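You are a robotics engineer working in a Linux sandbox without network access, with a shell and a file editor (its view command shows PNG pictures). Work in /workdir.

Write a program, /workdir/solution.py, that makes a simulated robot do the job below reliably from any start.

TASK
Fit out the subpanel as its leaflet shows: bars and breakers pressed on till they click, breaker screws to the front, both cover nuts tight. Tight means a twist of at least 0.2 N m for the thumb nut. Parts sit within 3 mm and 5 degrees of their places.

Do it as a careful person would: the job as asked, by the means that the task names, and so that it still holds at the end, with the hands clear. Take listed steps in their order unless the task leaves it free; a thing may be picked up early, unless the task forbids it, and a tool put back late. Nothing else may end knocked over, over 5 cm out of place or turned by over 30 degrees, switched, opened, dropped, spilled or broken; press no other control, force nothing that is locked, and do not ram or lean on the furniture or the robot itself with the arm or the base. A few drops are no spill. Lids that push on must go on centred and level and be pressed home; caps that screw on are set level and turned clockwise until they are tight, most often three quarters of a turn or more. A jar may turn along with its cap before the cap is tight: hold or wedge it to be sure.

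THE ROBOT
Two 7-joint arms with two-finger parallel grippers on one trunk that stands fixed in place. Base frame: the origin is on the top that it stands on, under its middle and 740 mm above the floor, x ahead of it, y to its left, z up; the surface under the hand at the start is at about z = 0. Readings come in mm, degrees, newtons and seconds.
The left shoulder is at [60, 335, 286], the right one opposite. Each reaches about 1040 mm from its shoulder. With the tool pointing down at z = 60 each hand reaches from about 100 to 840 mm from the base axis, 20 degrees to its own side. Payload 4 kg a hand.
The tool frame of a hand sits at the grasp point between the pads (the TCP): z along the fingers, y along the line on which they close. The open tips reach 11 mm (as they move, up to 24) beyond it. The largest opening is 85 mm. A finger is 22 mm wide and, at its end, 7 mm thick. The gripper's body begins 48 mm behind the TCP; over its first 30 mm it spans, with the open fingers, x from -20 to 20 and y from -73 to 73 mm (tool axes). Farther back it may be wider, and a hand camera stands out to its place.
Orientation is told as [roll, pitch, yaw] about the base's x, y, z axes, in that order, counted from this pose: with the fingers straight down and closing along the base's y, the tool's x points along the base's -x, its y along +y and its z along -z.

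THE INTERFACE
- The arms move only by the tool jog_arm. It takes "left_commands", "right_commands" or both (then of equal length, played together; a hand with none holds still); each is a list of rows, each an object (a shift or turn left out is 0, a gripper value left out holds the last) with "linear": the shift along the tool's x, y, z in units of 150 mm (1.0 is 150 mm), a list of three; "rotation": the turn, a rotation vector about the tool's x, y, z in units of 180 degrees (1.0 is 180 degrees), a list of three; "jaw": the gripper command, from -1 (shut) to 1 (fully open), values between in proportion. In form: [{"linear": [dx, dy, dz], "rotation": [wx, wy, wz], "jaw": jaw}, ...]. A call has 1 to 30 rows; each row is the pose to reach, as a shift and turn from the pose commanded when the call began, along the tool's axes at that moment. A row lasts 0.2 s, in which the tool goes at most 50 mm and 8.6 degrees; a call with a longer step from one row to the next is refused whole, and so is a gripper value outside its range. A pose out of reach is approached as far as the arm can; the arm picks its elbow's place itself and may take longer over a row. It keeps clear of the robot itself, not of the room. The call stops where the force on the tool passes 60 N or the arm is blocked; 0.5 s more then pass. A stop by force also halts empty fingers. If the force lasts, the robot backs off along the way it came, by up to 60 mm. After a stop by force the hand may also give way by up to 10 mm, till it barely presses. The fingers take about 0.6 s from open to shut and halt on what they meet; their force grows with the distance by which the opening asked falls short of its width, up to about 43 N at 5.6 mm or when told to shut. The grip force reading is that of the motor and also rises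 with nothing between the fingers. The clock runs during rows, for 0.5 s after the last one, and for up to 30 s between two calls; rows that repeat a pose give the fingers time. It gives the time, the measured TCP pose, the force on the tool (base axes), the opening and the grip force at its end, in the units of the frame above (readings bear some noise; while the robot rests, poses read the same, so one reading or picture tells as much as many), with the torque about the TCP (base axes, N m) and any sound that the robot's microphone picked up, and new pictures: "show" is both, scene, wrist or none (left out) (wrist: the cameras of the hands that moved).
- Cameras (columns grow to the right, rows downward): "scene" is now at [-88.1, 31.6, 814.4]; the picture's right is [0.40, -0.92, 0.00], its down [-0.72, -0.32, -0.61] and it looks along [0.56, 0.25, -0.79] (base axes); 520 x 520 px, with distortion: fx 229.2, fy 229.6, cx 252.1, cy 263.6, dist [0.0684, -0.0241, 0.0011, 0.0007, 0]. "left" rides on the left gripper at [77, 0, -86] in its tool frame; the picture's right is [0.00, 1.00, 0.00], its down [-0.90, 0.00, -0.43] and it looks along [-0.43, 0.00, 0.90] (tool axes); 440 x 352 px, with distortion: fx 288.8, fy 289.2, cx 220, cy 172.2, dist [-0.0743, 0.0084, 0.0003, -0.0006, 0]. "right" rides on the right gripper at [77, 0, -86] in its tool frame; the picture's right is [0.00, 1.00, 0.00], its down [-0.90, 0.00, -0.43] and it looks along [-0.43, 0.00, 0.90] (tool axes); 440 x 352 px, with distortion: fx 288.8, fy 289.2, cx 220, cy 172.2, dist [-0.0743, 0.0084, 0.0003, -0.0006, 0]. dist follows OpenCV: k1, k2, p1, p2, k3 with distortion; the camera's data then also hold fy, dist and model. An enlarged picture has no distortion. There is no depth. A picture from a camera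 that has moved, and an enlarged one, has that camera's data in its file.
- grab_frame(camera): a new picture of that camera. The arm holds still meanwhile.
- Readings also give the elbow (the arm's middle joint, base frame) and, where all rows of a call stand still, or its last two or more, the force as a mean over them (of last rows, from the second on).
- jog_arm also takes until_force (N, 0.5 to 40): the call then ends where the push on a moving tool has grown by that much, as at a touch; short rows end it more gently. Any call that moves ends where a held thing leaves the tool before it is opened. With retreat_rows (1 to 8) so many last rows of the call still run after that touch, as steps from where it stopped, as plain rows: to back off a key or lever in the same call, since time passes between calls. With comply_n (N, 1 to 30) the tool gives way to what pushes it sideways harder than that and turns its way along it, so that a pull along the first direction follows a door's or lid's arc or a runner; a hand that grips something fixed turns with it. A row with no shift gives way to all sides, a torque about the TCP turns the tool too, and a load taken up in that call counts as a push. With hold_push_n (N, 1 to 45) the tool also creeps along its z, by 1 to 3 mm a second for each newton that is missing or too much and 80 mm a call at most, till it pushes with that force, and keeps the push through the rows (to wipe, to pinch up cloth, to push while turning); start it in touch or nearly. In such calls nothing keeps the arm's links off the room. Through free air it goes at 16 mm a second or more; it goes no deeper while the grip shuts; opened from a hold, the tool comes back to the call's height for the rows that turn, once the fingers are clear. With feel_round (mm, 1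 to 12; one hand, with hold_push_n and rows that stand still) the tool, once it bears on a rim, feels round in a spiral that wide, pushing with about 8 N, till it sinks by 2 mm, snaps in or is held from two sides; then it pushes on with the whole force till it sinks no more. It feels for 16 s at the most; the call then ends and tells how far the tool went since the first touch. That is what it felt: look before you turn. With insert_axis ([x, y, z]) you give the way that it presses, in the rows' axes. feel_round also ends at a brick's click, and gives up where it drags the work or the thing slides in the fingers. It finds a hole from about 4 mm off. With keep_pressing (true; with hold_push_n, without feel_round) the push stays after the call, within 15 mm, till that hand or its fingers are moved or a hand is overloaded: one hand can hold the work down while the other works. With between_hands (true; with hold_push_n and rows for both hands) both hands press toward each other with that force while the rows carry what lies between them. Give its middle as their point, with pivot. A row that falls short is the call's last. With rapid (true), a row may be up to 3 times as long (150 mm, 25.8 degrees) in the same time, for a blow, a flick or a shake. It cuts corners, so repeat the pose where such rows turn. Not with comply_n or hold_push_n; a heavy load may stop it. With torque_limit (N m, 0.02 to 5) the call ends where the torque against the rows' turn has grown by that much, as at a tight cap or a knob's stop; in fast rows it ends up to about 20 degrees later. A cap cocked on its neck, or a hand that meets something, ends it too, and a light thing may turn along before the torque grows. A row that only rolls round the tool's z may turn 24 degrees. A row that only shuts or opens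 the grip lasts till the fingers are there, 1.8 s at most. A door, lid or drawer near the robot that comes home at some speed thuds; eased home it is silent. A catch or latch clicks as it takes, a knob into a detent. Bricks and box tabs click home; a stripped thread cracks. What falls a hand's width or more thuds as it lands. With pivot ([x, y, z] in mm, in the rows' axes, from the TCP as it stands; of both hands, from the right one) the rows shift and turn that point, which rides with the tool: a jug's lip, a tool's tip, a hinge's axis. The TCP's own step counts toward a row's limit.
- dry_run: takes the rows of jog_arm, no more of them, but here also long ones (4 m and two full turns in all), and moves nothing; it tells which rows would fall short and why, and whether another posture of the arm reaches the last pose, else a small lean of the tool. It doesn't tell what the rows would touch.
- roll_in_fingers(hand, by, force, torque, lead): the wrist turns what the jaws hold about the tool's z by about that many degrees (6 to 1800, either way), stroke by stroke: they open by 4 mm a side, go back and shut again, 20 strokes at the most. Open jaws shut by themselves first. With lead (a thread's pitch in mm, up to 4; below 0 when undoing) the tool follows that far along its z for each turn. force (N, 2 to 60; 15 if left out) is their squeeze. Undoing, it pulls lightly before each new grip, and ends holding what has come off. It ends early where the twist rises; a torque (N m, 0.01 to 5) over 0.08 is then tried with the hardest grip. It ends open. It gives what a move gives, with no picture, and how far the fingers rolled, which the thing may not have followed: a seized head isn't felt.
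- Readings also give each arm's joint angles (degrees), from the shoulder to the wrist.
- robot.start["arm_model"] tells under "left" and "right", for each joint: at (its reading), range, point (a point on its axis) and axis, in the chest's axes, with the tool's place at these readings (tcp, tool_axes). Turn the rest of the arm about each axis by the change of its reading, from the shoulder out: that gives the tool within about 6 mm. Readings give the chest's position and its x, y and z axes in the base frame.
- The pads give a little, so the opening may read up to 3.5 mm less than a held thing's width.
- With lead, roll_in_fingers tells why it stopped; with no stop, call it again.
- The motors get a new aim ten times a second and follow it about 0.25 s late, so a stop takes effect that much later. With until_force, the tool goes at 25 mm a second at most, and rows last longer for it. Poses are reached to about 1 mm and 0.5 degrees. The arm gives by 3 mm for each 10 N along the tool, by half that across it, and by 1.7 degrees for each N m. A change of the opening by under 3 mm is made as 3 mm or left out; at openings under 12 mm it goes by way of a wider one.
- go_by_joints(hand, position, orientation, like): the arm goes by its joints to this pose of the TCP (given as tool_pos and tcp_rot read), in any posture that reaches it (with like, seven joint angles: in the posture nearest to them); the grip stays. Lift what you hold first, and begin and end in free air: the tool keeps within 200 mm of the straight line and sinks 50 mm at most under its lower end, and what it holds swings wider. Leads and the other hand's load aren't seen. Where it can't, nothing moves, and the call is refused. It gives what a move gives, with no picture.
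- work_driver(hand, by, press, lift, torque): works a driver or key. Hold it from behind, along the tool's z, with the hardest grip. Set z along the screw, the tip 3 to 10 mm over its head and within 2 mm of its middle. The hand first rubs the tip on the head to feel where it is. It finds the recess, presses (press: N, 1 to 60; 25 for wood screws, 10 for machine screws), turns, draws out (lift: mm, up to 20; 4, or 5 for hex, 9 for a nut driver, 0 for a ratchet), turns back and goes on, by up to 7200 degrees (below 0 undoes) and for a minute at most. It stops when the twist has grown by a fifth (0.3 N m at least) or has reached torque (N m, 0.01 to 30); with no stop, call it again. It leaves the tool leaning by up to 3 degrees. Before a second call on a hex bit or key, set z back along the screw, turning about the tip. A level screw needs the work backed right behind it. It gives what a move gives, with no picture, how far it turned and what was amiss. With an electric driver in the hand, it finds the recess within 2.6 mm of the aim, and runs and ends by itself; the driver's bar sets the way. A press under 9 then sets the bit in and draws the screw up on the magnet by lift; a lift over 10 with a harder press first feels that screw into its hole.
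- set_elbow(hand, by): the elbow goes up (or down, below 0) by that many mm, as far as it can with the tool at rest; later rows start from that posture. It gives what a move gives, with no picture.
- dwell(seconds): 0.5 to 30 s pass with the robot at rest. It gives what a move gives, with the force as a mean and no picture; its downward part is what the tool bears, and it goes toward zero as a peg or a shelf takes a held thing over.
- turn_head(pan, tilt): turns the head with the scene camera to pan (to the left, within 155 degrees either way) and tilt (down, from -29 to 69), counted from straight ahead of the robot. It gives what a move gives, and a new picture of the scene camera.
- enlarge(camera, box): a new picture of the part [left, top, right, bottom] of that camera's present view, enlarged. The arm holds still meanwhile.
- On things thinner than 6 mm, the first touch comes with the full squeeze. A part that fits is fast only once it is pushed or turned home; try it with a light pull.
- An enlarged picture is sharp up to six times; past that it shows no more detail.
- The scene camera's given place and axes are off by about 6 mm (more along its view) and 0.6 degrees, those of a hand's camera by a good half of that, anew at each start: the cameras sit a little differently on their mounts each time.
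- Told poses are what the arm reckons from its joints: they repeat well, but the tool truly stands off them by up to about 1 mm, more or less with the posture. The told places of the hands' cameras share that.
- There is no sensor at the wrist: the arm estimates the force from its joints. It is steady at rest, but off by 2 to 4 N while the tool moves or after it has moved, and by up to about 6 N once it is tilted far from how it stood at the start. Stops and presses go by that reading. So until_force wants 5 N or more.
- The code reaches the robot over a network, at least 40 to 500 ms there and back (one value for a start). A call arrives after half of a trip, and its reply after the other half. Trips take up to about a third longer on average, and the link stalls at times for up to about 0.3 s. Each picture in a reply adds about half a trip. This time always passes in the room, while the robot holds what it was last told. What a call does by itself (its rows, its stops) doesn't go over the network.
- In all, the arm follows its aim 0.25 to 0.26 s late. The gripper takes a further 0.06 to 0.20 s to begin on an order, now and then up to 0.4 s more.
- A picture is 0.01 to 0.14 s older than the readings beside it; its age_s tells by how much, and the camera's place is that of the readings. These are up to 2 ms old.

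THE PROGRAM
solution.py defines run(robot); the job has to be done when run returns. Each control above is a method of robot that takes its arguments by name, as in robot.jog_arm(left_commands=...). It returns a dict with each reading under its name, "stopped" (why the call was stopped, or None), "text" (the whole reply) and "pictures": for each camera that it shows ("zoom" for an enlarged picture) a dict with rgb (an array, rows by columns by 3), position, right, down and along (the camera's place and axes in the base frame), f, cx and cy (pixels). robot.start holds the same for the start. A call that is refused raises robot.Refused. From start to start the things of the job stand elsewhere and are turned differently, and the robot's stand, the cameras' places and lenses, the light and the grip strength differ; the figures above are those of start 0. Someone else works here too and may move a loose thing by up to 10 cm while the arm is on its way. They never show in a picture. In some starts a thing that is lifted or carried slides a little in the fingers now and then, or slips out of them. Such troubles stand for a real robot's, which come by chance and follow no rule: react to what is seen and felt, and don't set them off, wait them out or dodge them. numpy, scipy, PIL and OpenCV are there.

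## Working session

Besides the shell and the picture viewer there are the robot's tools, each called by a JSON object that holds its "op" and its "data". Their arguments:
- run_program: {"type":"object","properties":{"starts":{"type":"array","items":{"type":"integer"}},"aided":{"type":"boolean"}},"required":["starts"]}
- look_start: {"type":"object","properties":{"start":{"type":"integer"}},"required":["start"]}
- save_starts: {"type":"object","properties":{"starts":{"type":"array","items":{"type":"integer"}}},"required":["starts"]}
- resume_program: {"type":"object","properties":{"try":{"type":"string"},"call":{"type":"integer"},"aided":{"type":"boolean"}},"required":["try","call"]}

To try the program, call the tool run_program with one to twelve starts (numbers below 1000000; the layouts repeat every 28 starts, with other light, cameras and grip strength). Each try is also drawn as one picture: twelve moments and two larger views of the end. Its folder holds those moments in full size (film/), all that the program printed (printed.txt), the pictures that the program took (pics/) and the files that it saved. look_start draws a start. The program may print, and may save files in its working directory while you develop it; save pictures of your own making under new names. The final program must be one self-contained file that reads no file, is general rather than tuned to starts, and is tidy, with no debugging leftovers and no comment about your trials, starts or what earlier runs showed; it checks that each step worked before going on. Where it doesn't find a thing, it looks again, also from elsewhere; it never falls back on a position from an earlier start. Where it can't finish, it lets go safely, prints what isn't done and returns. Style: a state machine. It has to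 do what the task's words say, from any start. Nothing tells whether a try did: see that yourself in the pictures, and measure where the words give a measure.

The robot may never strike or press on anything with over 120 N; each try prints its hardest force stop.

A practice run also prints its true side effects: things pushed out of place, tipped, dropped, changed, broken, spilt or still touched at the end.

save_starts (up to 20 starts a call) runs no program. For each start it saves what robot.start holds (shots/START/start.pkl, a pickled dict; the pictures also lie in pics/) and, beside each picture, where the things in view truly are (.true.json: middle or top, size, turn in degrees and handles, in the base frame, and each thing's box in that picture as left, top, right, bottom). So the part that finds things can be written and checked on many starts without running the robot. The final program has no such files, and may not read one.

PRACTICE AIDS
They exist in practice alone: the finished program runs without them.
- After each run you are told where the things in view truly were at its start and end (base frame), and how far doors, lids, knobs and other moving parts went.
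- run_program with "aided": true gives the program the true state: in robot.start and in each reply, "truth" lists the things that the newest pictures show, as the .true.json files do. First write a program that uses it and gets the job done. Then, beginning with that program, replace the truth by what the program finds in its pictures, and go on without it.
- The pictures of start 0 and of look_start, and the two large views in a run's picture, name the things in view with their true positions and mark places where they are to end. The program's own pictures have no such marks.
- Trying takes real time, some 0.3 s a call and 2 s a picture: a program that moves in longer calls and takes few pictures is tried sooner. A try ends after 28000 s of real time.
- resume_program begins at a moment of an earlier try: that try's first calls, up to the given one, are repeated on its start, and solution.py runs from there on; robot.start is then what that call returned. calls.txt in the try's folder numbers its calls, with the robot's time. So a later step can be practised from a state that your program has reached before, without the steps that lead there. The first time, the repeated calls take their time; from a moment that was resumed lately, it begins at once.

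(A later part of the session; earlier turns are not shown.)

```bash
cd /workdir/dev; cat p3.py p4.py
```

```text
# ---------------------------------------------------------------- finding and measuring

ON_TABLE = (20, 20, 0.4, 0.3, 0.3, 20)
FREE = (10, 10, 10, 4, 4, 4)
TABLE_LOW, TABLE_HIGH = (110, 50), (1090, 490)  # the left arm's part of the table
TABLE_X = np.arange(TABLE_LOW[0], TABLE_HIGH[0] + 40, 2.0)
Sighting = namedtuple('Sighting', 'kind pose score in_sight')


def fit(shape, T, views, others, slack, reaches=(4, 2.5, 1.5, 0.8, 0.6), frame=None):
    """Moves a pose till the shape's edges lie on those in the views.

    slack tells how far it may plausibly shift (mm) and turn (degrees) along the axes of frame.
    Returns the pose and the share of the expected edges that were found there.
    """
    frame = pose(T[:3, 3]) if frame is None else frame
    inner, stiffness, x = inv(frame) @ T, 1 / np.square(np.asarray(slack, float)), np.zeros(6)

    def moved(x):
        return frame @ pose(x[:3], x[3:]) @ inner

    edges, built = [], None
    for reach in reaches:
        if built is None or np.abs(x - built).max() > 1.0:
            edges, built = [Edges(view, shape, moved(x), others + view.hand) for view in views], x
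            edges = [e for e in edges if len(e.points) > 3]
            if sum(len(e.points) for e in edges) < 12:
                return T, 0.0
        for e in edges:
            e.find(moved(x), reach)
        miss, *nudged = (np.concatenate([e.misses(moved(x + d)) for e in edges])
                         for d in np.vstack([np.zeros(6), 0.01 * np.eye(6)]))
        slope, step = (np.array(nudged) - miss).T / 0.01, np.zeros(6)
        pixel = np.concatenate([1 / e.scale for e in edges])
        found = np.concatenate([e.weight for e in edges])
        for width in (1.0, 0.6, 0.4, 0.3, 0.3):
            width = np.maximum(reach * width, 0.5 * pixel)
            weight = found / (1 + ((miss + slope @ step) / width) ** 2) ** 2 / np.maximum(0.4, pixel) ** 2
            normal = slope.T @ (slope * weight[:, None]) + np.diag(stiffness)
            step = -np.linalg.solve(normal, slope.T @ (weight * miss) + stiffness * x)
        x = x + step
    return moved(x), float(np.mean((found > 0) & (np.abs(miss + slope @ step) < np.maximum(0.45, 0.8 * pixel))))


def features(rgb, grey):
    """Lightness and two colour differences, on a log scale, against the table's grey."""
    r, g, b = np.moveaxis(np.log((rgb + 12.0) / (np.asarray(grey) + 12.0)), -1, 0)
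    return np.stack([(r + g + b) / 3, 1.1 * (r - b), 1.6 * (g - (r + b) / 2)], -1).astype(np.float32)


def likeness(seen, wanted):
    """Correlation of two lists of features, blind to overall brightness."""
    seen, wanted = (f - (f[:, 0].mean(), 0, 0) for f in (seen, wanted))
    return float((seen * wanted).sum() / np.sqrt(((seen ** 2).sum() + 0.003 * len(seen)) * (wanted ** 2).sum() + 1e-9))


def appearance(view, shape, T, others):
    """How well the picture's colours match the shape at a pose, and the share of it that is in sight."""
    corners = view.project(apply(T, shape.corners()))
    low, high = corners.min(0), corners.max(0)
    pad = 0.08 * (high - low).min() + 2
    gap = np.sqrt((high - low + 2 * pad).prod() / 2500)
    pixels = np.stack(np.meshgrid(*(np.arange(a - pad, b + pad, gap) for a, b in zip(low, high))), -1)
    rays = view.rays(pixels.reshape(-1, 2))
    alone, _, _ = shape.cast(apply(inv(T), view.origin), rays @ T[:3, :3])
    distance, colour = cast([(shape, T)] + others + view.hand, view.origin, rays)
    own = np.isfinite(alone).reshape(pixels.shape[:2])
    width = 2 * int(max(1, round(pad / gap))) + 1
    near = cv2.dilate(own.astype(np.uint8), np.ones((width, width), np.uint8)).ravel() > 0
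    clear = view.shows(pixels).ravel() & np.isfinite(colour[:, 0]) & ~(np.isfinite(alone) & (distance < alone - 0.5))
    if (own.ravel() & clear).sum() < 30:
        return 0.0, 0.0
    seen = features(view.sample(pixels).reshape(-1, 3)[near & clear], view.grey)
    wanted = features(colour[near & clear], TABLE)
    return likeness(seen * shape.weights, wanted * shape.weights), float(clear[own.ravel()].mean())


def settled(kind, T):
    """Where a fit should begin, and its slack: a part that rests on the table stays so."""
    rest = rest_near(kind, T)
    place = T @ inv(rest)
    if abs(place[2, 3]) < 3 and place[2, 2] > 0.998:
        return flat(*place[:2, 3], yaw_of(place)) @ rest, ON_TABLE
    return T, FREE


def measure(view, kind, T, others, slack=None):
    """Fits a part near a pose, and scores how well its edges and colours match there."""
    T, slack = settled(kind, T) if slack is None else (T, slack)
    T, support = fit(SHAPES[kind], T, [view], others, slack)
    match, in_sight = appearance(view, SHAPES[kind], T, others)
    return Sighting(kind, T, float(np.sqrt(support * max(match, 0))), in_sight)


def identify(view, kind, T, others):
    """Measures a part, and tells it from its siblings and from itself turned end for end or shifted by a screw."""
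    seen = measure(view, kind, T, others)
    kinds = next((group for group in SIBLINGS if kind in group), (kind,))
    changes = [(0, 0, 0)] + {'bar': [(12, 0, 0), (-12, 0, 0)], 'nut': [], 'grommet': []}.get(FAMILY[kind], [(0, 0, 180)])
    _, best, change = max((appearance(view, SHAPES[k], seen.pose @ flat(*change), others)[0], k, change)
                          for k in kinds for change in changes)
    return seen if best == kind and not any(change) else measure(view, best, seen.pose @ flat(*change), others)


def peaks(places, score, yaws, apart):
    """The peaks of a map of scores, the highest first: score, place and yaw."""
    while score.max() > 0.35:
        best = np.unravel_index(score.argmax(), score.shape)
        yield score[best], places[best], yaws[best]
        score[np.linalg.norm(places - places[best], axis=2) < apart] = 0


class Pattern:
    """What a kind of thing, resting in one way, looks like in a picture laid flat at the level of its top."""

    def __init__(self, kind, rest=np.eye(4)):
        self.kind, self.shape, self.rest = kind, SHAPES[kind], rest
        corners = apply(rest, self.shape.corners())
        self.height, self.radius = corners[:, 2].max(), np.linalg.norm(corners[:, :2], axis=1).max()
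        self.cell = float(np.clip(self.radius / 28, 1.5, 4.0))
        self.level = self.height
        heights = self.draw(np.array([0, 0, 1e4]), 0, self.radius)[1]
        self.level = float(np.median(heights[heights > 0.1]))
        self.yaws = np.arange(0, PERIOD.get(kind, 360) if up_in(rest) == UPRIGHT else 360, np.clip(400 / self.radius, 3, 15))
        self.tops = {}

    def draw(self, eye, yaw, radius):
        line = np.arange(-int(radius / self.cell) - 2, int(radius / self.cell) + 3) * self.cell
        x, y = np.meshgrid(line, line)
        rays = unit(np.c_[x.ravel(), y.ravel(), np.full(x.size, self.level)] - eye)
        distance, colour = cast([(self.shape, flat(0, 0, yaw) @ self.rest)], eye, rays)
        return colour.reshape(x.shape + (3,)), (eye[2] + distance * rays[:, 2]).reshape(x.shape)

    def template(self, yaw, eye=None):
        """Features and mask: of the top alone, or of all that an eye (placed against the thing) sees."""
        if eye is None and yaw in self.tops:
            return self.tops[yaw]
        lean = 0 if eye is None else self.level * np.hypot(*eye[:2]) / eye[2]
        colour, heights = self.draw(np.array([0, 0, 1e4]) if eye is None else eye, yaw, self.radius + lean)
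        own = heights > (max(0.1, self.level - 11) if eye is None else 0.1)
        mask = cv2.dilate(own.astype(np.uint8), np.ones((5, 5), np.uint8)).astype(np.float32)
        wanted = features(cv2.GaussianBlur(colour, (3, 3), 0.6), TABLE) * self.shape.weights
        wanted[..., 0] -= wanted[..., 0][mask > 0].mean()
        wanted *= mask[..., None]
        result = wanted / np.sqrt((wanted ** 2).sum() + 1e-9), mask
        if eye is None:
            self.tops[yaw] = result
        return result

    def scores(self, view, low, high, yaws, eye=None, known=None):
        """The best correlation and its yaw for each place between two corners, with known things taken out."""
        templates = [self.template(yaw, eye) for yaw in yaws]
        half = len(templates[0][1]) // 2
        x, y = np.meshgrid(*(a + self.cell * np.arange(-half, int((b - a) / self.cell) + half + 1)
                             for a, b in zip(low, high)))
        grid = np.dstack([x, y, np.full(x.shape, self.level)])
        seen = view.laid_flat(grid, self.cell)
        if known:
            distance, colour = cast(known, view.origin, unit(grid - view.origin).reshape(-1, 3))
            hidden = distance.reshape(x.shape) < np.linalg.norm(grid - view.origin, axis=2) + 2
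            seen -= np.nan_to_num(features(colour, TABLE)).reshape(seen.shape)
            seen[cv2.dilate(hidden.astype(np.uint8), np.ones((3, 3), np.uint8)) > 0] = 0
        seen *= self.shape.weights
        light, power = np.ascontiguousarray(seen[..., 0]), (seen ** 2).sum(2)
        stack = []
        for wanted, mask in templates:
            count = mask.sum()
            spread = (cv2.matchTemplate(power, mask, cv2.TM_CCORR)
                      - cv2.matchTemplate(light, mask, cv2.TM_CCORR) ** 2 / count)
            stack.append(cv2.matchTemplate(seen, wanted, cv2.TM_CCORR) / np.sqrt(np.abs(spread) + 0.006 * count))
        inner = (slice(half, -half),) * 2
        return np.dstack([x, y])[inner], np.max(stack, 0), np.asarray(yaws)[np.argmax(stack, 0)]

    def search(self, view, most, known=(), closed=(), possible=bool):
        """Likely poses on the table, each with its score, where no known or closed thing is in the way."""
        low, high = TABLE_LOW, TABLE_HIGH
        footprint = view.on_level(np.array([(0, 0), (1, 0), (0, 1), (1, 1)]) * view.size, self.level)[:, :2]
        if (view.rays(np.array([(0, 0), (1, 0), (0, 1), (1, 1)]) * view.size)[:, 2] < -0.1).all():
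            low, high = np.maximum(low, footprint.min(0)), np.minimum(high, footprint.max(0))
        if (np.subtract(high, low) < 2).any():
            return []
        places, score, yaws = self.scores(view, low, high, self.yaws)
        likely = score > 0.35
        tops = np.c_[places[likely], np.full(likely.sum(), self.level)] - view.origin
        score[likely] *= cast([*known, *closed], view.origin, unit(tops))[0] > np.linalg.norm(tops, axis=1) + 0.6 * self.level
        found, vague = [], self.radius < 25 or up_in(self.rest) != UPRIGHT
        for _, place, yaw in islice(peaks(places, score, yaws, max(20, 0.5 * self.radius)), most + 6 * vague):
            turns, reach = (self.yaws, 24) if vague else (yaw + np.array([-5.0, 0, 5, 175, 180, 185]), 15)
            near = peaks(*self.scores(view, place - reach, place + reach, turns, view.origin - (*place, 0), known), 4)
            guesses = ((close, flat(*at, turn) @ self.rest) for close, at, turn in islice(near, 12) if close > 0.4)
            found += islice(filter(possible, guesses), 1)
        return sorted(found, key=lambda guess: -guess[0])[:most + 3 * vague]


@lru_cache(None)
def patterns(kind, fallen):
    return [Pattern(kind, rest) for rest in resting_poses(kind, fallen)]


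def leaflet_foot(view, things):
    """For each x, how far left the large pale sheets that stand at the right side reach."""
    x, y = np.meshgrid(TABLE_X, np.arange(-40, 130, 2.0))
    grid = np.dstack([x, y, 0 * x])
    light = view.laid_flat(grid, 2)[..., 0]
    rays = unit(grid - view.origin).reshape(-1, 3)
    hidden = cast(things, view.origin, rays)[0].reshape(x.shape) < np.linalg.norm(grid - view.origin, axis=2) - 0.5
    pale = (light > 0.14) & (cv2.dilate(hidden.astype(np.uint8), np.ones((7, 7), np.uint8)) == 0)
    pale = cv2.morphologyEx(pale.astype(np.uint8), cv2.MORPH_OPEN, np.ones((2, 9), np.uint8))
    sheets = np.zeros(x.shape, np.uint8)
    for contour in cv2.findContours(pale, cv2.RETR_EXTERNAL, cv2.CHAIN_APPROX_SIMPLE)[0]:
        if cv2.contourArea(cv2.convexHull(contour)) > 700:
            cv2.fillConvexPoly(sheets, cv2.convexHull(contour), 1)
    return np.where(sheets > 0, y, -1e3).max(0)


def calibrate(views, box):
    """The camera's true seat on the hand and the box's pose, from views of the box from several sides."""
    seen = []
    for view in views:
        T, support = fit(SHAPES['box'], box, [view], [], FREE, (9, 6, 4, 2.5, 1.5, 1, 0.7))
        if support > 0.45:
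            seen.append((view.told, inv(view.pose) @ T))
    if len(seen) < 3:
        return None
    marks = np.array([(x, y, z) for x in (-100, 100) for y in (-100, 100) for z in (0, 200)], float)

    def misses(x):
        mount, T = pose(x[:3], x[3:6]), box @ pose(x[6:9], x[9:])
        gaps = [(apply(told @ mount @ local, marks) - apply(T, marks)).ravel() / 0.8 for told, local in seen]
        return np.concatenate(gaps + [x[:3] / 4, x[3:6] / 0.5, [T[2, 3] / 0.05], T[2, :2] / 0.003])

    x = least_squares(misses, np.zeros(12), loss='soft_l1').x
    return pose(x[:3], x[3:6]), box @ pose(x[6:9], x[9:])


# ---------------------------------------------------------------- the arm

FINGERS_DOWN = np.diag([1.0, -1.0, -1.0])
TOLD_AXES = np.diag([-1.0, 1.0, -1.0])  # the tool's axes where roll, pitch and yaw read zero
SHOULDER = np.array([60.0, 335.0, 286.0])
UPPER_ARM, FOREARM = 420.8, 313.3
WRIST = (0, 0, -309.5)  # in the tool's frame
FULL_OPENING = 85.0


def stance(spin, lean=(0, 0)):
    """Tool orientation: spun about the vertical from fingers down and camera ahead, then leant (degrees about x, y)."""
    return (pose(turn=(*lean, 0)) @ flat(0, 0, spin))[:3, :3] @ FINGERS_DOWN


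def spin_and_lean(T):
    z = T[:3, 2]
    lean = unit(np.array([z[1], -z[0]])) * np.degrees(np.arccos(np.clip(-z[2], -1, 1)))
    return yaw_of(pose(turn=(*lean, 0))[:3, :3].T @ T[:3, :3] @ FINGERS_DOWN), lean


def bearing(T):
    return np.degrees(np.arctan2(T[1, 3] - SHOULDER[1], T[0, 3] - SHOULDER[0]))


def raised(T, by):
    return pose((0, 0, by)) @ T


def tip_of(opening):
    """How far the finger tips reach beyond the TCP."""
    return 24.3 - 0.94 * (57.15 - np.sqrt(57.15 ** 2 - (opening / 2 - 4.9) ** 2))


def finger_shape(opening):
    """What the fingers hide from the hand's camera."""
    s, tip, half = Shape(), tip_of(opening), opening / 2
    for side in (-1, 1):
        s.block((-12.5, 12.5), (side * (half - 1.5), side * (half + 9)), (tip - 40, tip + 1.5), UNKNOWN, edges=None)
        s.block((-10, 10), (side * half, side * (half + 15)), (tip - 40, tip - 5), UNKNOWN, edges=None)
        s.block((-20, 20), (side * (half - 1.5), side * (half + 35)), (tip - 75, tip - 35), UNKNOWN, edges=None)
    return s


class Trouble(Exception):
    """A step went wrong in a way that a fresh attempt may mend."""


class Arm:
    """The left arm with its gripper and camera."""

    def __init__(self, robot):
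        self.robot, self.clicks, self.grey = robot, 0, None
        self.note(robot.dwell(seconds=0.5))
        self.aim = self.tool
        self.lens = robot.grab_frame(camera='left')['pictures']['left']
        self.mount = np.eye(4)
        self.seat = inv(self.tool) @ View(self.lens, self.mount, []).told

    @staticmethod
    def told_pose(reply, hand):
        turn = Rotation.from_euler('xyz', reply[hand + '_tcp_rot'], degrees=True).as_matrix()
        return pose(reply[hand + '_tool_pos'], turn @ TOLD_AXES)

    def note(self, reply):
        self.reply, self.tool = reply, self.told_pose(reply, 'left')
        self.opening, self.force = reply['left_width'], np.array(reply['left_force'], float)
        self.clicks += any(line.startswith('heard') and ('snap' in line or 'click' in line)
                           for line in reply['text'].splitlines())

    def call(self, name, aim=None, **arguments):
        """Gives an order that ends at some aim; returns why it was stopped, or None."""
        try:
            self.note(getattr(self.robot, name)(**arguments))
        except self.robot.Refused as refusal:
            raise Trouble(f'{name} was refused: {refusal}') from refusal
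        self.aim = self.tool if self.reply['stopped'] else self.aim if aim is None else aim
        return self.reply['stopped']

    def jog(self, poses, opening=None, touch=None):
        """Plays poses as rows; tells whether a touch of so many newtons ended them."""
        for first in range(0, len(poses), 30):
            rows, back = [], inv(self.aim)
            for T in poses[first:first + 30]:
                rows.append({'linear': list((back @ T)[:3, 3] / 150), 'rotation': list(turn_of(back @ T) / 180)})
                if opening is not None:
                    rows[-1]['jaw'] = float(np.clip(2 * opening / FULL_OPENING - 1, -1, 1))
            stopped = self.call('jog_arm', T, left_commands=rows, **({'until_force': touch} if touch else {}))
            if stopped and not (touch and 'as was asked' in stopped):
                raise Trouble(stopped)
            if stopped:
                return True
        return False

    @staticmethod
    def line(start, end, step):
        """Poses along a straight line; the tool spins the way that the wrist allows."""
        (spin0, lean0), (spin1, lean1) = spin_and_lean(start), spin_and_lean(end)
        spin0, spin1 = (bearing(T) + wrap(spin - bearing(T)) for T, spin in ((start, spin0), (end, spin1)))
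        turn = abs(spin1 - spin0) + np.linalg.norm(lean1 - lean0)
        count = int(max(np.linalg.norm(end[:3, 3] - start[:3, 3]) / step, turn / 8)) + 1
        return [pose(start[:3, 3] + k * (end - start)[:3, 3], stance(spin0 + k * (spin1 - spin0), lean0 + k * (lean1 - lean0)))
                for k in np.arange(1, count + 1) / count]

    def go(self, *targets, step=45, opening=None, touch=None):
        poses = [T for start, end in zip((self.aim,) + targets, targets) for T in self.line(start, end, step)]
        return self.jog(poses + poses[-1:], opening, touch)

    def shift(self, by, step, touch=None):
        return self.go(pose(by) @ self.aim, step=step, touch=touch)

    def press(self, line, depth):
        """Sinks the aim on an upright line, with allowance for how the arm bows outward under the load."""
        z = self.aim[2, 3] - depth
        bow = 0.32 * max(self.tool[2, 3] - z, 0) * unit((line - SHOULDER)[:2])
        self.go(pose((*line[:2] - bow, z), self.aim[:3, :3]), step=2)

    def trim(self, target, point=(0, 0, 0), within=0.6):
        """Nudges the arm through free air till the measured tool, at one of its points, is where the target has it."""
        for _ in range(3):
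            miss, turn = apply(target, point) - apply(self.tool, point), turn_of(target @ inv(self.tool))
            if np.linalg.norm(miss[:2]) < within and abs(miss[2]) < 1.2 and np.abs(turn).max() < 0.6:
                return
            pivot, turn = apply(self.aim, point), turn.clip(-2, 2) * (np.abs(turn) > 0.3)
            if self.jog([pose(pivot + 0.8 * miss.clip(-3, 3), 0.8 * turn) @ pose(-pivot) @ self.aim] * 2, touch=8):
                return

    def grip(self, opening):
        self.jog([self.aim] * 2, opening)

    def look(self, points=None):
        """A picture from the hand, enlarged round some points if they are given."""
        size = np.array(self.lens['rgb'].shape[1::-1])
        low, high = 0 * size, size
        if points is not None:
            local = apply(inv(self.tool @ self.seat @ self.mount), points)
            xy = local[:, :2] / np.maximum(local[:, 2:], 20)
            xy = xy * (1 + self.lens['dist'][0] * np.minimum((xy ** 2).sum(1, keepdims=True), 1))
            pixels = xy * self.lens['f'] + (self.lens['cx'], self.lens['cy'])
            low, high = pixels.min(0).clip(0, size), pixels.max(0).clip(0, size)
        span = (size * np.clip(((high - low) / size).max(), 0.18, 1.0)).astype(int)
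        corner = ((low + high - span) / 2).clip(0, size - span).astype(int)
        picture = self.robot.enlarge(camera='left', box=[int(v) for v in (*corner, *(corner + span))])['pictures']['zoom']
        view = View(picture, self.mount, [(finger_shape(self.opening), self.tool)], None if points is None else self.grey)
        self.grey = view.grey
        return view

    def gazing(self, point, distance, spin, tilt):
        """The tool's pose from which the camera looks at a point."""
        turn = stance(spin) @ pose(turn=(0, tilt, 0))[:3, :3]
        return pose(point - turn @ apply(self.seat, (0, 0, distance)), turn)

    def park_right_arm(self):
        """Lifts the other hand and takes it out of the way."""
        for to in (None, (380, -330)):
            T = self.told_pose(self.reply, 'right')
            way = T[:3, :3].T @ (np.array([*(to or T[:2, 3]), 420]) - T[:3, 3])
            count = int(np.linalg.norm(way) / 40) + 1
            self.call('jog_arm', right_commands=[{'linear': list(way * (k + 1) / count / 150)} for k in range(count)])

    def twisted(self):
        """Whether the wrist has flipped over or wound up, or the elbow has swung aside."""
        joints = self.reply['left_joint angles']
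        return joints[5] < 0 or abs(joints[4]) > 90 or abs(joints[2]) > 45 or abs(joints[6]) > 150

    def untwist(self):
        """Takes the arm into its plain posture, high over the table, where the wrist is nearly straight."""
        plain = pose((780, SHOULDER[1], 370), stance(0, (0, -45)))
        self.go(raised(self.aim, max(260 - self.aim[2, 3], 0)), plain)
        angles = Rotation.from_matrix(plain[:3, :3] @ TOLD_AXES).as_euler('xyz', degrees=True)
        self.call('go_by_joints', hand='left', position=list(plain[:3, 3]), orientation=list(angles),
                  like=[0, 30, 0, 80, 0, 25, 0])
        self.aim = self.tool

    def feel_for_hole(self):
        """Lets the hand search round for the way down; tells how far aside that took it."""
        start = self.tool
        self.call('jog_arm', left_commands=[{}] * 3, hold_push_n=8, feel_round=4, insert_axis=list(-self.aim[2, :3]))
        self.aim = self.tool
        return np.linalg.norm((self.tool - start)[:2, 3])
```

```bash
cd /workdir/dev; cat p5.py
```

```text
# ---------------------------------------------------------------- planning

FAR = 10.0            # gaps are told up to this size
TIGHT = 2.2           # least gap that a grasp may leave to other things
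GONE, SEEN, SURE, FIRM = 0.33, 0.46, 0.56, 0.68  # how well a part matches a picture
LEAFLET_SLOPE = 0.33  # how far a standing leaflet leans back for each mm of height

# lean: most that the hand may lean when it fits the part; aside: most that it may hold it off its middle;
# entry: height over the seat where the guides begin; guided: height below which it is surely between them;
# rest: height where it comes to rest without turning; push: the hardest that it is pressed
Fitting = namedtuple('Fitting', 'lean aside entry guided rest push clicks')
FITTING = {'grommet': Fitting(31, 6, 28, 22, 0, 45, False), 'bar': Fitting(21, 12, 9, 6, 0, 51, True),
           'breaker': Fitting(31, 5, 9.6, 5.5, 0, 51, True), 'cover': Fitting(51, 3, 16.4, 6, 0, 12, False),
           'nut': Fitting(4, 2, 11.1, 8.6, 6, 8, False)}
Move = namedtuple('Move', 'purpose part grasp width opening goal shift', defaults=[None])


def grip_sites(kind):
    """Where pads can close on a part: a frame between two faces (y runs across), their gap and size, a handicap."""
    def level(turn, width, half, bottom, top, handicap, y=0):
        return flat(0, y, turn, (bottom + top) / 2), width, half, (top - bottom) / 2, handicap

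    def plumb(height, half_x, half_y):
        return pose((0, 0, height / 2), (90, 0, 0)), height, half_x, half_y, 1

    if kind == 'grommet':
        return [level(0, 12.9, 15.9, 0, 27, 0), level(90, 31.9, 6.4, 0, 27, 1), plumb(27, 15.9, 6.4)]
    if kind == 'nut':
        return [level(turn, 25.6, 1, 0, 16, 0) for turn in range(0, 180, 30)] + [plumb(16, 6, 6)]
    if kind == 'cover':
        return [level(turn, 21.5, 1, 9.5, 23.5, 0.03 * abs(turn), 28) for turn in (0, -30, 30)]
    if FAMILY[kind] == 'bar':
        return [level(0, 15.2, 55, 0, 13.1, 0), level(0, 8.8, 48, 13.1, 22.1, 2), plumb(22.4, 48, 7.6)]
    half = SHAPES[kind].high[0, 0]
    corner, across = np.degrees(np.arctan2(half, 21.95)), 2 * np.hypot(half, 21.95)
    return [level(0, 43.9, half, 41, 58, 0), level(90, 2 * half, 30, 0, 58, 2), level(0, 74.9, half, 0, 40, 4),
            level(corner, across, 1, 41, 58, 3), level(-corner, across, 1, 41, 58, 3), plumb(58, half, 22)]


def pad_places(face):
    """Ways to lay a pad on an upright face, given as points: tilt, the tip's place, how far off the middle, cost."""
    face = face[face[:, 1] > face[:, 1].max() - 30.1]
    (left, bottom), (right, top) = face.min(0), face.max(0)
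    middle, narrow = (left + right) / 2, right - left < 4
    offsets = np.arange(-5, 6) * 9.0 if right - left > 48 else np.arange(-6, 7, 2) if narrow else np.arange(-12, 13, 2)
    rises = (2.5, 11) if top - bottom > 25 else (2.5,) if top - bottom > 8 else (-7,)
    for tilt, offset, rise in product(range(-70, 71, 5), offsets, rises):
        s, c = np.sin(np.radians(tilt)), np.cos(np.radians(tilt))
        tip = np.array([middle + offset + 9 * s, bottom + rise + 11 * abs(s)])
        touch = face[(np.abs((face - tip) @ (c, s)) < 10) & ((face - tip) @ (s, -c) < -0.5)]
        spread = np.sqrt(touch.var(0).sum()) if len(touch) > 3 else 0
        if spread >= 2.3:
            aside = abs(touch[:, 0].mean() - middle) + narrow * abs(offset)
            cost = 0.03 * abs(tilt) + 0.05 * max(-tilt, 0) + 0.15 * aside - 0.7 * min(spread, 6) - 0.02 * rise
            yield tilt, tip, aside, cost


@lru_cache(None)
def grasps(kind, up=UPRIGHT):
    """All grasps on a part that rests with some side up, the best first: the tool's pose in the part's frame and more.

    The direct ones would do to fit a part that stands, or to stand up one that lies.
    """
    shape, standing, up, rows = SHAPES[kind], up == UPRIGHT, unit(np.array(up, float)), []
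    floor = 0 if standing else (shape.points @ up).min()
    for site, width, half_x, half_z, handicap in grip_sites(kind):
        x, across, z = up @ site[:3, :3]
        if abs(across) > 0.3 or (standing and handicap > 3):
            continue
        face = [(u, 0, v) for u in np.linspace(-half_x, half_x, int(half_x) + 2) for v in np.linspace(-half_z, half_z, 14)]
        for flip in (0, 180):
            frame = pose(turn=(0, np.degrees(np.arctan2(x, z)), 0)) @ flat(0, 0, flip)
            tilt, tip, aside, cost = zip(*pad_places(apply(inv(frame), face)[:, ::2]))
            tools = site @ frame @ np.array([pose((u, 0, v), stance(0, (0, -angle))) for angle, (u, v) in zip(tilt, tip)])
            tools = tools @ pose((0, 0, -tip_of(width)))
            hands = placed(tools, hand_points(width, width + 4))
            free = ((hands @ up).min(1) > floor + 1.2) & (gaps(hands, [(shape, np.eye(4))])[:, 0] > 1.2)
            if standing:
                direct = (handicap < 1) & (np.array(aside) <= FITTING[FAMILY[kind]].aside)
            else:
                direct = (np.abs(tools[:, 2, 1]) < 0.05) & (tools[:, 2, 2] < -0.3) & (hands[..., 2].min(1) > 2)
            rows += [(cost[k] + handicap + (play < 7), tools[k], width, play, direct[k])
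                     for k in np.flatnonzero(free) for play in (7, 4) if width + 2 * play <= FULL_OPENING]
    cost, tool, width, play, direct = (np.array(column) for column in zip(*sorted(rows, key=lambda row: row[0])))
    return SimpleNamespace(cost=cost, tool=tool, width=width, play=play, direct=direct)


@lru_cache(None)
def hand_points(width, opening):
    """Points over the gripper, its camera and the wrist, in the tool's frame, with the tips as far out as at a width."""
    tip, half, points = tip_of(width), opening / 2, []
    depths = [0, 5, 5.6, 36, 40, 46, 54, tip + 68, tip + 95]
    for depth in [0, 2.5, 5.6, *np.arange(9, 55, 4), *np.arange(60, tip + 95, 7)]:
        wide = np.interp(depth, depths, [11, 11, 11, 11.5, 12.5, 14, 15.5, 20, 20])
        outer = np.interp(depth, depths, [*half + np.array([7.5, 7.5, 13, 14.5, 18, 30, 35]), max(68, half + 31), 62])
        back = wide - 3.5 * (5 < depth < 38)
        inner = half * (depth < tip + 48)
        ring = [(x, outer) for x in (-back, -back / 2, 0, back / 2, back)] + [(0, inner)]
        ring += [(x, y) for x in (-wide, wide) for y in np.arange(inner, outer - 2 * (back < wide), 7.4)]
        points += [(x, side * y, tip - depth) for x, y in ring for side in (-1, 1)]
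    for z in np.arange(-85, -330, -14):
        radius = 41 if z > -135 else 49
        points += [(radius * np.cos(a), radius * np.sin(a), z) for a in np.arange(20) * np.pi / 10]
    for xs, y, zs in (((-56, -38), 18, (-77, -119)), ((58, 99), 24, (-78, -119)), ((40, 79), 46, (-138, -165))):
        points += product(np.linspace(*xs, 3), np.linspace(-y, y, 5), np.linspace(*zs, 5))
    return np.array(points, np.float32)


def outline(shape):
    """Points along the edges of a shape's solids."""
    return shape.points[::2].astype(np.float32)


def placed(poses, points):
    poses = np.asarray(poses, np.float32).reshape(-1, 4, 4)
    return points @ poses[:, :3, :3].transpose(0, 2, 1) + poses[:, None, :3, 3]


def gaps(clouds, things):
    """The least distance from each cloud of points to each thing."""
    owner, _ = low_enough = np.nonzero(clouds[..., 2] < 100)
    points, result = clouds[low_enough], np.full((len(clouds), len(things)), FAR)
    for k, (shape, T) in enumerate(things):
        bounds = apply(T, shape.corners(FAR)).astype(np.float32)
        near = np.flatnonzero((points[:, 0] > bounds[:, 0].min()) & (points[:, 0] < bounds[:, 0].max()))
        near = near[((points[near] > bounds.min(0)) & (points[near] < bounds.max(0))).all(1)]
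        local, distance = apply(inv(T), points[near]), np.full(len(near), FAR)
        for low, high, is_round in zip(shape.low, shape.high, shape.round):
            if (high - low).min() > 0.6:
                off = local - local.clip(low, high)
                if is_round:
                    off[:, 0] = np.linalg.norm((local - (low + high) / 2)[:, :2], axis=1) - (high - low)[0] / 2
                    off[:, :2] = np.maximum(off[:, :2], 0) * (1, 0)
                distance = np.minimum(distance, np.linalg.norm(off, axis=1))
        np.minimum.at(result[:, k], owner[near], distance)
    return result


def strain(poses):
    """How hard tool poses are on the arm's reach and on the wrist's spin and bend: infinite is beyond them."""
    wrist = poses[..., :3, 3] + poses[..., :3, :3] @ WRIST - SHOULDER
    distance = np.linalg.norm(wrist, axis=-1)
    x, z = poses[..., :3, 0], poses[..., :3, 2]
    level = x[..., :2] + z[..., :2] * (x[..., 2] / np.maximum(1 - z[..., 2], 0.1))[..., None]
    way = poses[..., :2, 3] - SHOULDER[:2]
    spin = np.abs(wrap(np.degrees(np.arctan2(level[..., 1], level[..., 0]) - np.arctan2(way[..., 1], way[..., 0]))))
    ahead = (z[..., :2] * unit(wrist[..., :2])).sum(-1)
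    droop = np.arccos(((distance ** 2 + FOREARM ** 2 - UPPER_ARM ** 2) / (2 * distance * FOREARM)).clip(-1, 1))
    droop -= np.arcsin(wrist[..., 2] / distance)
    bend = np.degrees(np.arctan2(-z[..., 2], ahead) - droop)
    cost = np.maximum(distance - 700, 0) / 10 + np.maximum(285 - distance, 0) / 10 + spin / 120
    cost += ((15 - bend) / 5).clip(0, 3)
    return np.where((distance > 262) & (distance < 723) & (spin < 140) & (z[..., 2] < -0.3) & (bend < 110), cost, np.inf)


def hull_shape():
    """The box as things outside it have to mind it: solid, with its studs and the lugs that hold it down."""
    s = Shape()
    s.block((-165, 165), (-90, 90), (0, RIM), UNKNOWN, edges=None)
    s.block((-184, 184), (-75, 75), (0, 5), UNKNOWN, edges=None)
    for x in (-147, 147):
        s.disc(x, 45, 4, (0, 70), UNKNOWN, 0)
    return s


class World:
    """What is known to stand on the table, and the plans that follow from it."""

    HULL = hull_shape()

    def __init__(self, box):
        self.box, self.loose, self.fitted = box, [], []
        self.avoid, self.mistaken = [], []  # places that were no good to put things; parts that weren't there
        self.leaflet_foot = np.full(len(TABLE_X), -1e3)

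    def things(self, *but):
        """All that a picture can show."""
        return [(SHAPES['box'], self.box)] + self.fitted + [(p.shape, p.pose) for p in self.loose if p not in but]

    def in_box(self, points, margin=0):
        return (np.abs(apply(inv(self.box), points)[..., :2]) < (165 + margin, 90 + margin)).all(-1)

    def confirm(self, view, part):
        """Measures a part anew, or forgets it if it has gone; tells whether it was seen."""
        others = self.things(part)
        in_sight = appearance(view, part.shape, part.pose, others)[1]
        if in_sight < 0.55:
            return False
        seen = identify(view, part.kind, part.pose, others)
        found = seen.score > (SEEN if seen.kind == part.kind and in_sight > 0.75 else FIRM)
        if found:
            part.kind, part.pose = seen.kind, seen.pose
        if found or in_sight > 0.75:
            part.score = seen.score
        if part.score < GONE:
            self.loose.remove(part)
        return found

    def possible(self, kind, T):
        """Whether the fixed things leave room for a part at a pose, and no close look has ruled it out."""
        if any(p.kind == kind and np.linalg.norm((p.pose - T)[:3, 3]) < 8 for p in self.mistaken):
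            return False
        part = Part(kind, T)
        fixed = [(SHAPES['box'] if self.in_box(part.middle, -9) else self.HULL, self.box)] + self.fitted
        return gaps(part.core(0.85) + (0, 0, 5), fixed).min() > 0

    def rivals(self, part):
        """The known loose parts that stand where this one would."""
        return list(compress(self.loose, gaps(part.core(0.7), [(p.shape, p.pose) for p in self.loose])[0] <= 0))

    def discover(self, view, kind, needed, fallen):
        """Looks for the parts of a kind that aren't firmly known; of two in one place the better seen stays."""
        firm = [p for p in self.loose if p.score > FIRM]
        lacking = needed - sum(p.kind == kind for p in firm)
        known, closed = self.things(*(p for p in self.loose if p not in firm)), [(self.HULL, self.box)] * (not fallen)
        guesses = [guess for pattern in patterns(kind, fallen) if lacking > 0
                   for guess in pattern.search(view, lacking + 2, known, closed, lambda g: self.possible(kind, g[1]))]
        for _, T in sorted(guesses, key=lambda guess: -guess[0]):
            rivals = self.rivals(Part(kind, T))
            if any(p.score > FIRM + 0.07 for p in rivals):
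                continue
            seen = identify(view, kind, T, self.things(*rivals))
            backward = PERIOD.get(kind) == 180 and up_in(seen.pose) == UPRIGHT and seen.pose[0, 0] < 0
            part = Part(seen.kind, seen.pose @ flat(0, 0, 180 * backward), seen.score)
            rivals = self.rivals(part)
            better = seen.score > max([FIRM if self.in_box(part.middle) else SURE] + [p.score for p in rivals])
            if better and seen.in_sight > 0.85 and self.possible(part.kind, part.pose):
                self.loose = [p for p in self.loose if p not in rivals] + [part]
                for rival in (p for p in rivals if p.kind == part.kind):
                    rival.pose, rival.score, self.loose[-1] = part.pose, part.score, rival

    def take_in(self, view, needed, fallen=False):
        """Brings what is known up to date with a view; needed counts the loose parts by kind."""
        for part in list(self.loose):
            self.confirm(view, part)
        for kind in sorted(needed, key=lambda k: -np.ptp(SHAPES[k].corners(), axis=0).prod()):
            self.discover(view, kind, needed[kind], fallen)
        ranked = sorted(self.loose, key=lambda p: -p.score)
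        self.loose = [p for k, p in enumerate(ranked) if sum(q.kind == p.kind for q in ranked[:k]) < needed[p.kind]]

    def rule_out(self, part):
        self.loose = [p for p in self.loose if p is not part]
        self.mistaken.append(part)

    def note_leaflets(self, views):
        self.leaflet_foot = np.max([leaflet_foot(view, self.things()) for view in views], 0)
        for part in self.loose:
            x, y, _ = apply(part.pose, part.shape.corners()).T
            self.leaflet_foot[(TABLE_X > x.min()) & (TABLE_X < x.max()) & (self.leaflet_foot > y.min())] = y.min()

    def leaflet_gap(self, clouds):
        foot = self.leaflet_foot[((clouds[..., 0] - TABLE_X[0]) / 2).astype(int).clip(0, len(TABLE_X) - 1)]
        return (clouds[..., 1] - foot + LEAFLET_SLOPE * clouds[..., 2]).min(-1) - 3

    def room(self, clouds, others, inside=False):
        """The gap from each cloud to all that is fixed, and to each of some loose parts."""
        fixed = [(SHAPES['box'] if inside else self.HULL, self.box)] + self.fitted
        table = gaps(clouds, fixed + [(p.shape, p.pose) for p in others])
        least = np.minimum(table[:, :len(fixed)].min(1), self.leaflet_gap(clouds))
        return np.where(clouds[..., 2].min(1) > 0.7, least, 0), table[:, len(fixed):]

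    def hand_room(self, tools, widths, openings, others, inside=False):
        fixed, loose = np.zeros(len(tools)), np.zeros((len(tools), len(others)))
        for width, opening in set(zip(widths, openings)):
            chosen = np.flatnonzero((widths == width) & (openings == opening))
            for rows in np.array_split(chosen, len(chosen) // 300 + 1):
                fixed[rows], loose[rows] = self.room(placed(tools[rows], hand_points(width, opening)), others, inside)
        return fixed, loose

    def outward(self, point):
        """The level direction that leads away from the box's nearest wall."""
        local = apply(inv(self.box), point)[:2]
        axis = np.argmax(np.abs(local) - (165, 90))
        return self.box[:3, axis] * np.sign(local[axis])

    def escape(self, part):
        """The sideways shift that a part needs before it can rise past the box and all that juts out from it."""
        if self.in_box(part.middle, 3):
            return np.zeros(3)
        sweep = placed([raised(part.pose, z) for z in range(10, 60, 8)], outline(part.shape))
        gap = gaps(sweep.reshape(1, -1, 3), [(self.HULL, self.box)] + self.fitted).min()
        return self.outward(part.middle) * (7 if gap < 0.5 else max(3 - gap, 0))

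    def seated(self, kind, seat, grasp):
        """The pose in which a part sits right; a nut is turned so as to ask no spin of the hand."""
        goal = self.box @ seat
        return goal @ flat(0, 0, -spin_and_lean(goal @ grasp)[0]) if kind == 'nut' else goal

    def can_fit(self, kind, seat, tools, widths, least=1.3):
        """Which grasps let the hand take a part right into its seat and open there."""
        ends = np.array([self.seated(kind, seat, tool) @ tool for tool in tools])
        upright = -ends[:, 2, 2] > np.cos(np.radians(FITTING[FAMILY[kind]].lean + 6 * (least < 1)))
        able = upright & np.isfinite(strain(ends) + strain(raised(ends, 70)))
        for play in (0, 4.5):
            able[able] = self.hand_room(ends[able], widths[able], widths[able] + 2 * play, [], True)[0] >= least
        return able

    def direct_grasps(self, kind, seat):
        table = grasps(kind)
        able = table.direct & (-table.tool[:, 2, 2] > np.cos(np.radians(FITTING[FAMILY[kind]].lean)))
        able[able] = self.can_fit(kind, seat, table.tool[able], table.width[able])
        return able

    def pick_options(self, part, allowed=None):
        """Grasps that the arm can reach and the fixed things leave free: index, cost, gap to each other loose part."""
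        table, others = part.grasps, [p for p in self.loose if p is not part]
        tools = part.pose @ table.tool
        cost = table.cost + np.maximum(strain(tools), strain(raised(tools, 90 - tools[:, 2, 3].min().clip(20, 50))))
        for failed in part.failed:
            cost += 3 * (np.abs(table.tool - failed)[:, :3, :3].max((1, 2)) < 0.2)
        able = np.isfinite(cost) & (np.abs(tools[:, 2, 1]) < 0.45) & (True if allowed is None else allowed)
        index = np.flatnonzero(able)[np.argsort(cost[able])][:1500]
        width, opening = table.width[index], table.width[index] + 2 * table.play[index]
        inside, escape = self.in_box(part.middle, 3), self.escape(part)
        fixed, loose = self.hand_room(tools[index], width, opening, others, inside)
        if escape.any():
            loose = np.minimum(loose, self.hand_room(pose(escape) @ tools[index], width, width, others)[1])
        free = fixed >= TIGHT
        cost = cost[index] + 12 / np.minimum(fixed, loose.min(1, initial=FAR)).clip(TIGHT, FAR)
        order = np.flatnonzero(free)[np.argsort(cost[free])]
        return index[order], cost[order], loose[order], others

    def move(self, purpose, part, index, goal):
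        table = part.grasps
        return Move(purpose, part, table.tool[index], table.width[index], table.width[index] + 2 * table.play[index], goal)

    def free_places(self, part, rest):
        """Poses beside the box where a part, resting so, has room for the grasp that is to follow, each with a cost."""
        others, table = [p for p in self.loose if p is not part], grasps(part.kind, up_in(rest))
        standing = up_in(rest) == UPRIGHT
        spots = [(x, y) for x in range(-200, 271, 18) for y in range(-135, 217, 18) if abs(x) > 180 or abs(y) > 105]
        spots = [spot for spot in spots if all(np.linalg.norm(apply(self.box, (*spot, 0)) - bad) > 45 for bad in self.avoid)]
        yaws = range(-90, 91, 45) if standing else range(-180, 180, 45)
        places = np.array([self.box @ flat(x, y, yaw) @ rest for x, y in spots for yaw in yaws])
        plain = np.argmax(table.direct & (table.play == 7) & (table.tool[:, 0, 0] > (0.99 if standing else -2)))
        tool, width = table.tool[plain], table.width[plain]
        cost = np.maximum(strain(places @ tool), strain(raised(places @ tool, 60)))
        cost += np.tile(np.abs(yaws), len(spots)) / 60 * standing
        places, cost = places[np.isfinite(cost)], cost[np.isfinite(cost)]
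        for points in (outline(part.shape) + 2 * rest[2, :3], apply(tool, hand_points(width, width + (14 if standing else 30)))):
            fixed, loose = self.room(placed(places, points.astype(np.float32)), others)
            gap = np.minimum(fixed, loose.min(1, initial=FAR))
            places, cost = places[gap > 5], cost[gap > 5] + 20 / gap[gap > 5]
        return places, cost

    def put_down(self, part, grasp, width, places, cost):
        """The best of some places to set down a part that is held so, or None."""
        tools, others = places @ grasp, [p for p in self.loose if p is not part]
        cost = cost + np.maximum(strain(tools), strain(raised(tools, 80)))
        index = np.flatnonzero(np.isfinite(cost))
        widths = np.full(len(index), width)
        fixed, loose = self.hand_room(tools[index], widths, widths + 12, others)
        gap = np.minimum(fixed, loose.min(1, initial=FAR))
        index, gap = index[gap > 3], gap[gap > 3]
        return places[index[np.argmin(cost[index] + 20 / gap)]] if len(index) else None

    def restage(self, part, away_from=None):
        """A move that stands a part where it can be grasped well, or else lays it so; or takes it out of another's way."""
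        index, _, loose, _ = self.pick_options(part)
        index, table = index[loose.min(1, initial=FAR) >= TIGHT], part.grasps
        aims = [(np.eye(4), index)]
        if not part.upright:
            aims = [(np.eye(4), index[table.direct[index]]), (rest_near(part.kind, part.pose), index)]
        for rest, index in (aim for aim in aims if len(aim[1])):
            (places, cost), tried = self.free_places(part, rest), []
            if away_from is None:
                cost = cost + np.linalg.norm(places[:, :3, 3] - part.middle, axis=1) / 250
            else:
                cost = cost - np.linalg.norm(places[:, :3, 3] - away_from.middle, axis=1).clip(0, 330) / 40
            for k in index:
                if len(tried) < 12 and all(np.abs(table.tool[k] - tool)[:3, :3].max() > 0.15 for tool in tried):
                    tried.append(table.tool[k])
                    goal = self.put_down(part, table.tool[k], table.width[k], places, cost)
                    if goal is not None:
                        return self.move('set down', part, k, goal)
        return None

    def strokes(self, part, spots, shift, goal):
        """Ways to take a low part to a goal under shut finger tips that start at one of some spots and shift.

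        Returns the moves that the fixed things leave free, and the gap from each to each other loose part.
        """
        others, top = [p for p in self.loose if p is not part], apply(part.pose, part.shape.corners())[:, 2].max()
        tools = np.array([pose((x, y, top + tip_of(0)), stance(spin)) for x, y, _ in spots
                          for spin in np.degrees(np.arctan2(shift[1], shift[0])) + np.array([0, 180])])
        tools = tools[np.isfinite(strain(tools) + strain(raised(tools, 70)))]
        steps = [pose(shift * k) for k in np.linspace(0, 1, 5)]
        hands = np.concatenate([placed(step @ tools, hand_points(0, 0)) for step in steps], 1)
        fixed, loose = self.room(hands, others)
        bodies = placed([pose((part.pose - goal)[:3, 3] * k) @ goal for k in np.arange(4) / 4], outline(part.shape))
        loose = np.minimum(loose, gaps(bodies.reshape(1, -1, 3), [(p.shape, p.pose) for p in others]))
        moves = [Move('stroke', part, inv(part.pose) @ tool, 0, 0, goal, shift) for tool in tools[fixed >= TIGHT]]
        return moves, loose[fixed >= TIGHT]

    def drags(self, part):
        """Ways to draw a part away from the box's wall."""
        way, distance = self.outward(part.middle), (np.abs(apply(inv(self.box), part.middle)[:2]) - (165, 90)).max()
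        gap = gaps(placed(raised(part.pose, 8), outline(part.shape)), [(self.HULL, self.box)]).min()
        shift, along = way * max(54 - distance, 12 - gap, 8), np.cross((0, 0, 1), way)
        spots = [part.middle + along * u + way * v for u in (0, -10, 10, -20, 20, -30, 30) for v in (0, 3, 6)]
        return self.strokes(part, spots, shift, pose(shift) @ part.pose) if distance < 50 or gap < FAR else ([], [])

    def roll_upright(self, part):
        """A stroke that tips a bar on its side back over the edge of its foot, or None."""
        if FAMILY[part.kind] != 'bar' or abs(part.pose[2, 1]) < 0.9 or self.in_box(part.middle):
            return None
        foot, way = part.pose[:3, 3], unit(-part.pose[:3, 2] * (1, 1, 0))
        spots = [foot + 5 * way + u * part.pose[:3, 0] for u in (0, -12, 12, -24, 24)]
        goal = flat(*(foot + 7.6 * way)[:2], wrap(yaw_of(part.pose), 180))
        moves, loose = self.strokes(part, spots, 28 * way - (0, 0, 4), goal)
        room = self.room(placed(raised(goal, 2), outline(part.shape)), [])[0][0] > 8
        return next(compress(moves, room & (loose.min(1, initial=FAR) >= TIGHT)), None)

    def make_way(self, part, wanted, depth=3):
        """A move that helps a part that can't be grasped: one that takes a neighbour off, or draws it from the wall."""
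        _, cost, loose, others = self.pick_options(part)
        if not len(cost) and FAMILY[part.kind] in ('bar', 'grommet', 'nut') and not self.in_box(part.middle):
            moves, loose = self.drags(part)
            if not moves:
                return None
            cost, free = np.arange(len(moves)) / 20, loose.min(1, initial=FAR) >= TIGHT
            if free.any():
                return moves[np.argmax(free)]
        blocked = loose < TIGHT
        for pattern in list(dict.fromkeys(map(tuple, blocked[np.argsort(cost + 10 * blocked.sum(1))])))[:4]:
            for blocker in (p for p, in_way in zip(others, pattern) if in_way and p.kind != 'cover' and p is not wanted):
                move = self.restage(blocker, wanted) or (depth > 1 and self.make_way(blocker, wanted, depth - 1))
                if move:
                    return move
        return None

    def plan(self, kind, seat):
        """The next move toward fitting a part of some kind, or None."""
        parts = sorted((p for p in self.loose if p.kind == kind), key=lambda p: np.linalg.norm(p.middle - SHOULDER))
        direct = self.direct_grasps(kind, seat)
        for part in (p for p in parts if p.upright):
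            index, _, loose, _ = self.pick_options(part, direct)
            for k in index[loose.min(1, initial=FAR) >= TIGHT][:1]:
                return self.move('fit', part, k, self.seated(kind, seat, part.grasps.tool[k]))
        moves = chain(map(self.roll_upright, parts), (self.restage(p) for p in parts if kind != 'cover'),
                      (self.make_way(p, p) for p in parts))
        return next(filter(None, moves), None)
```

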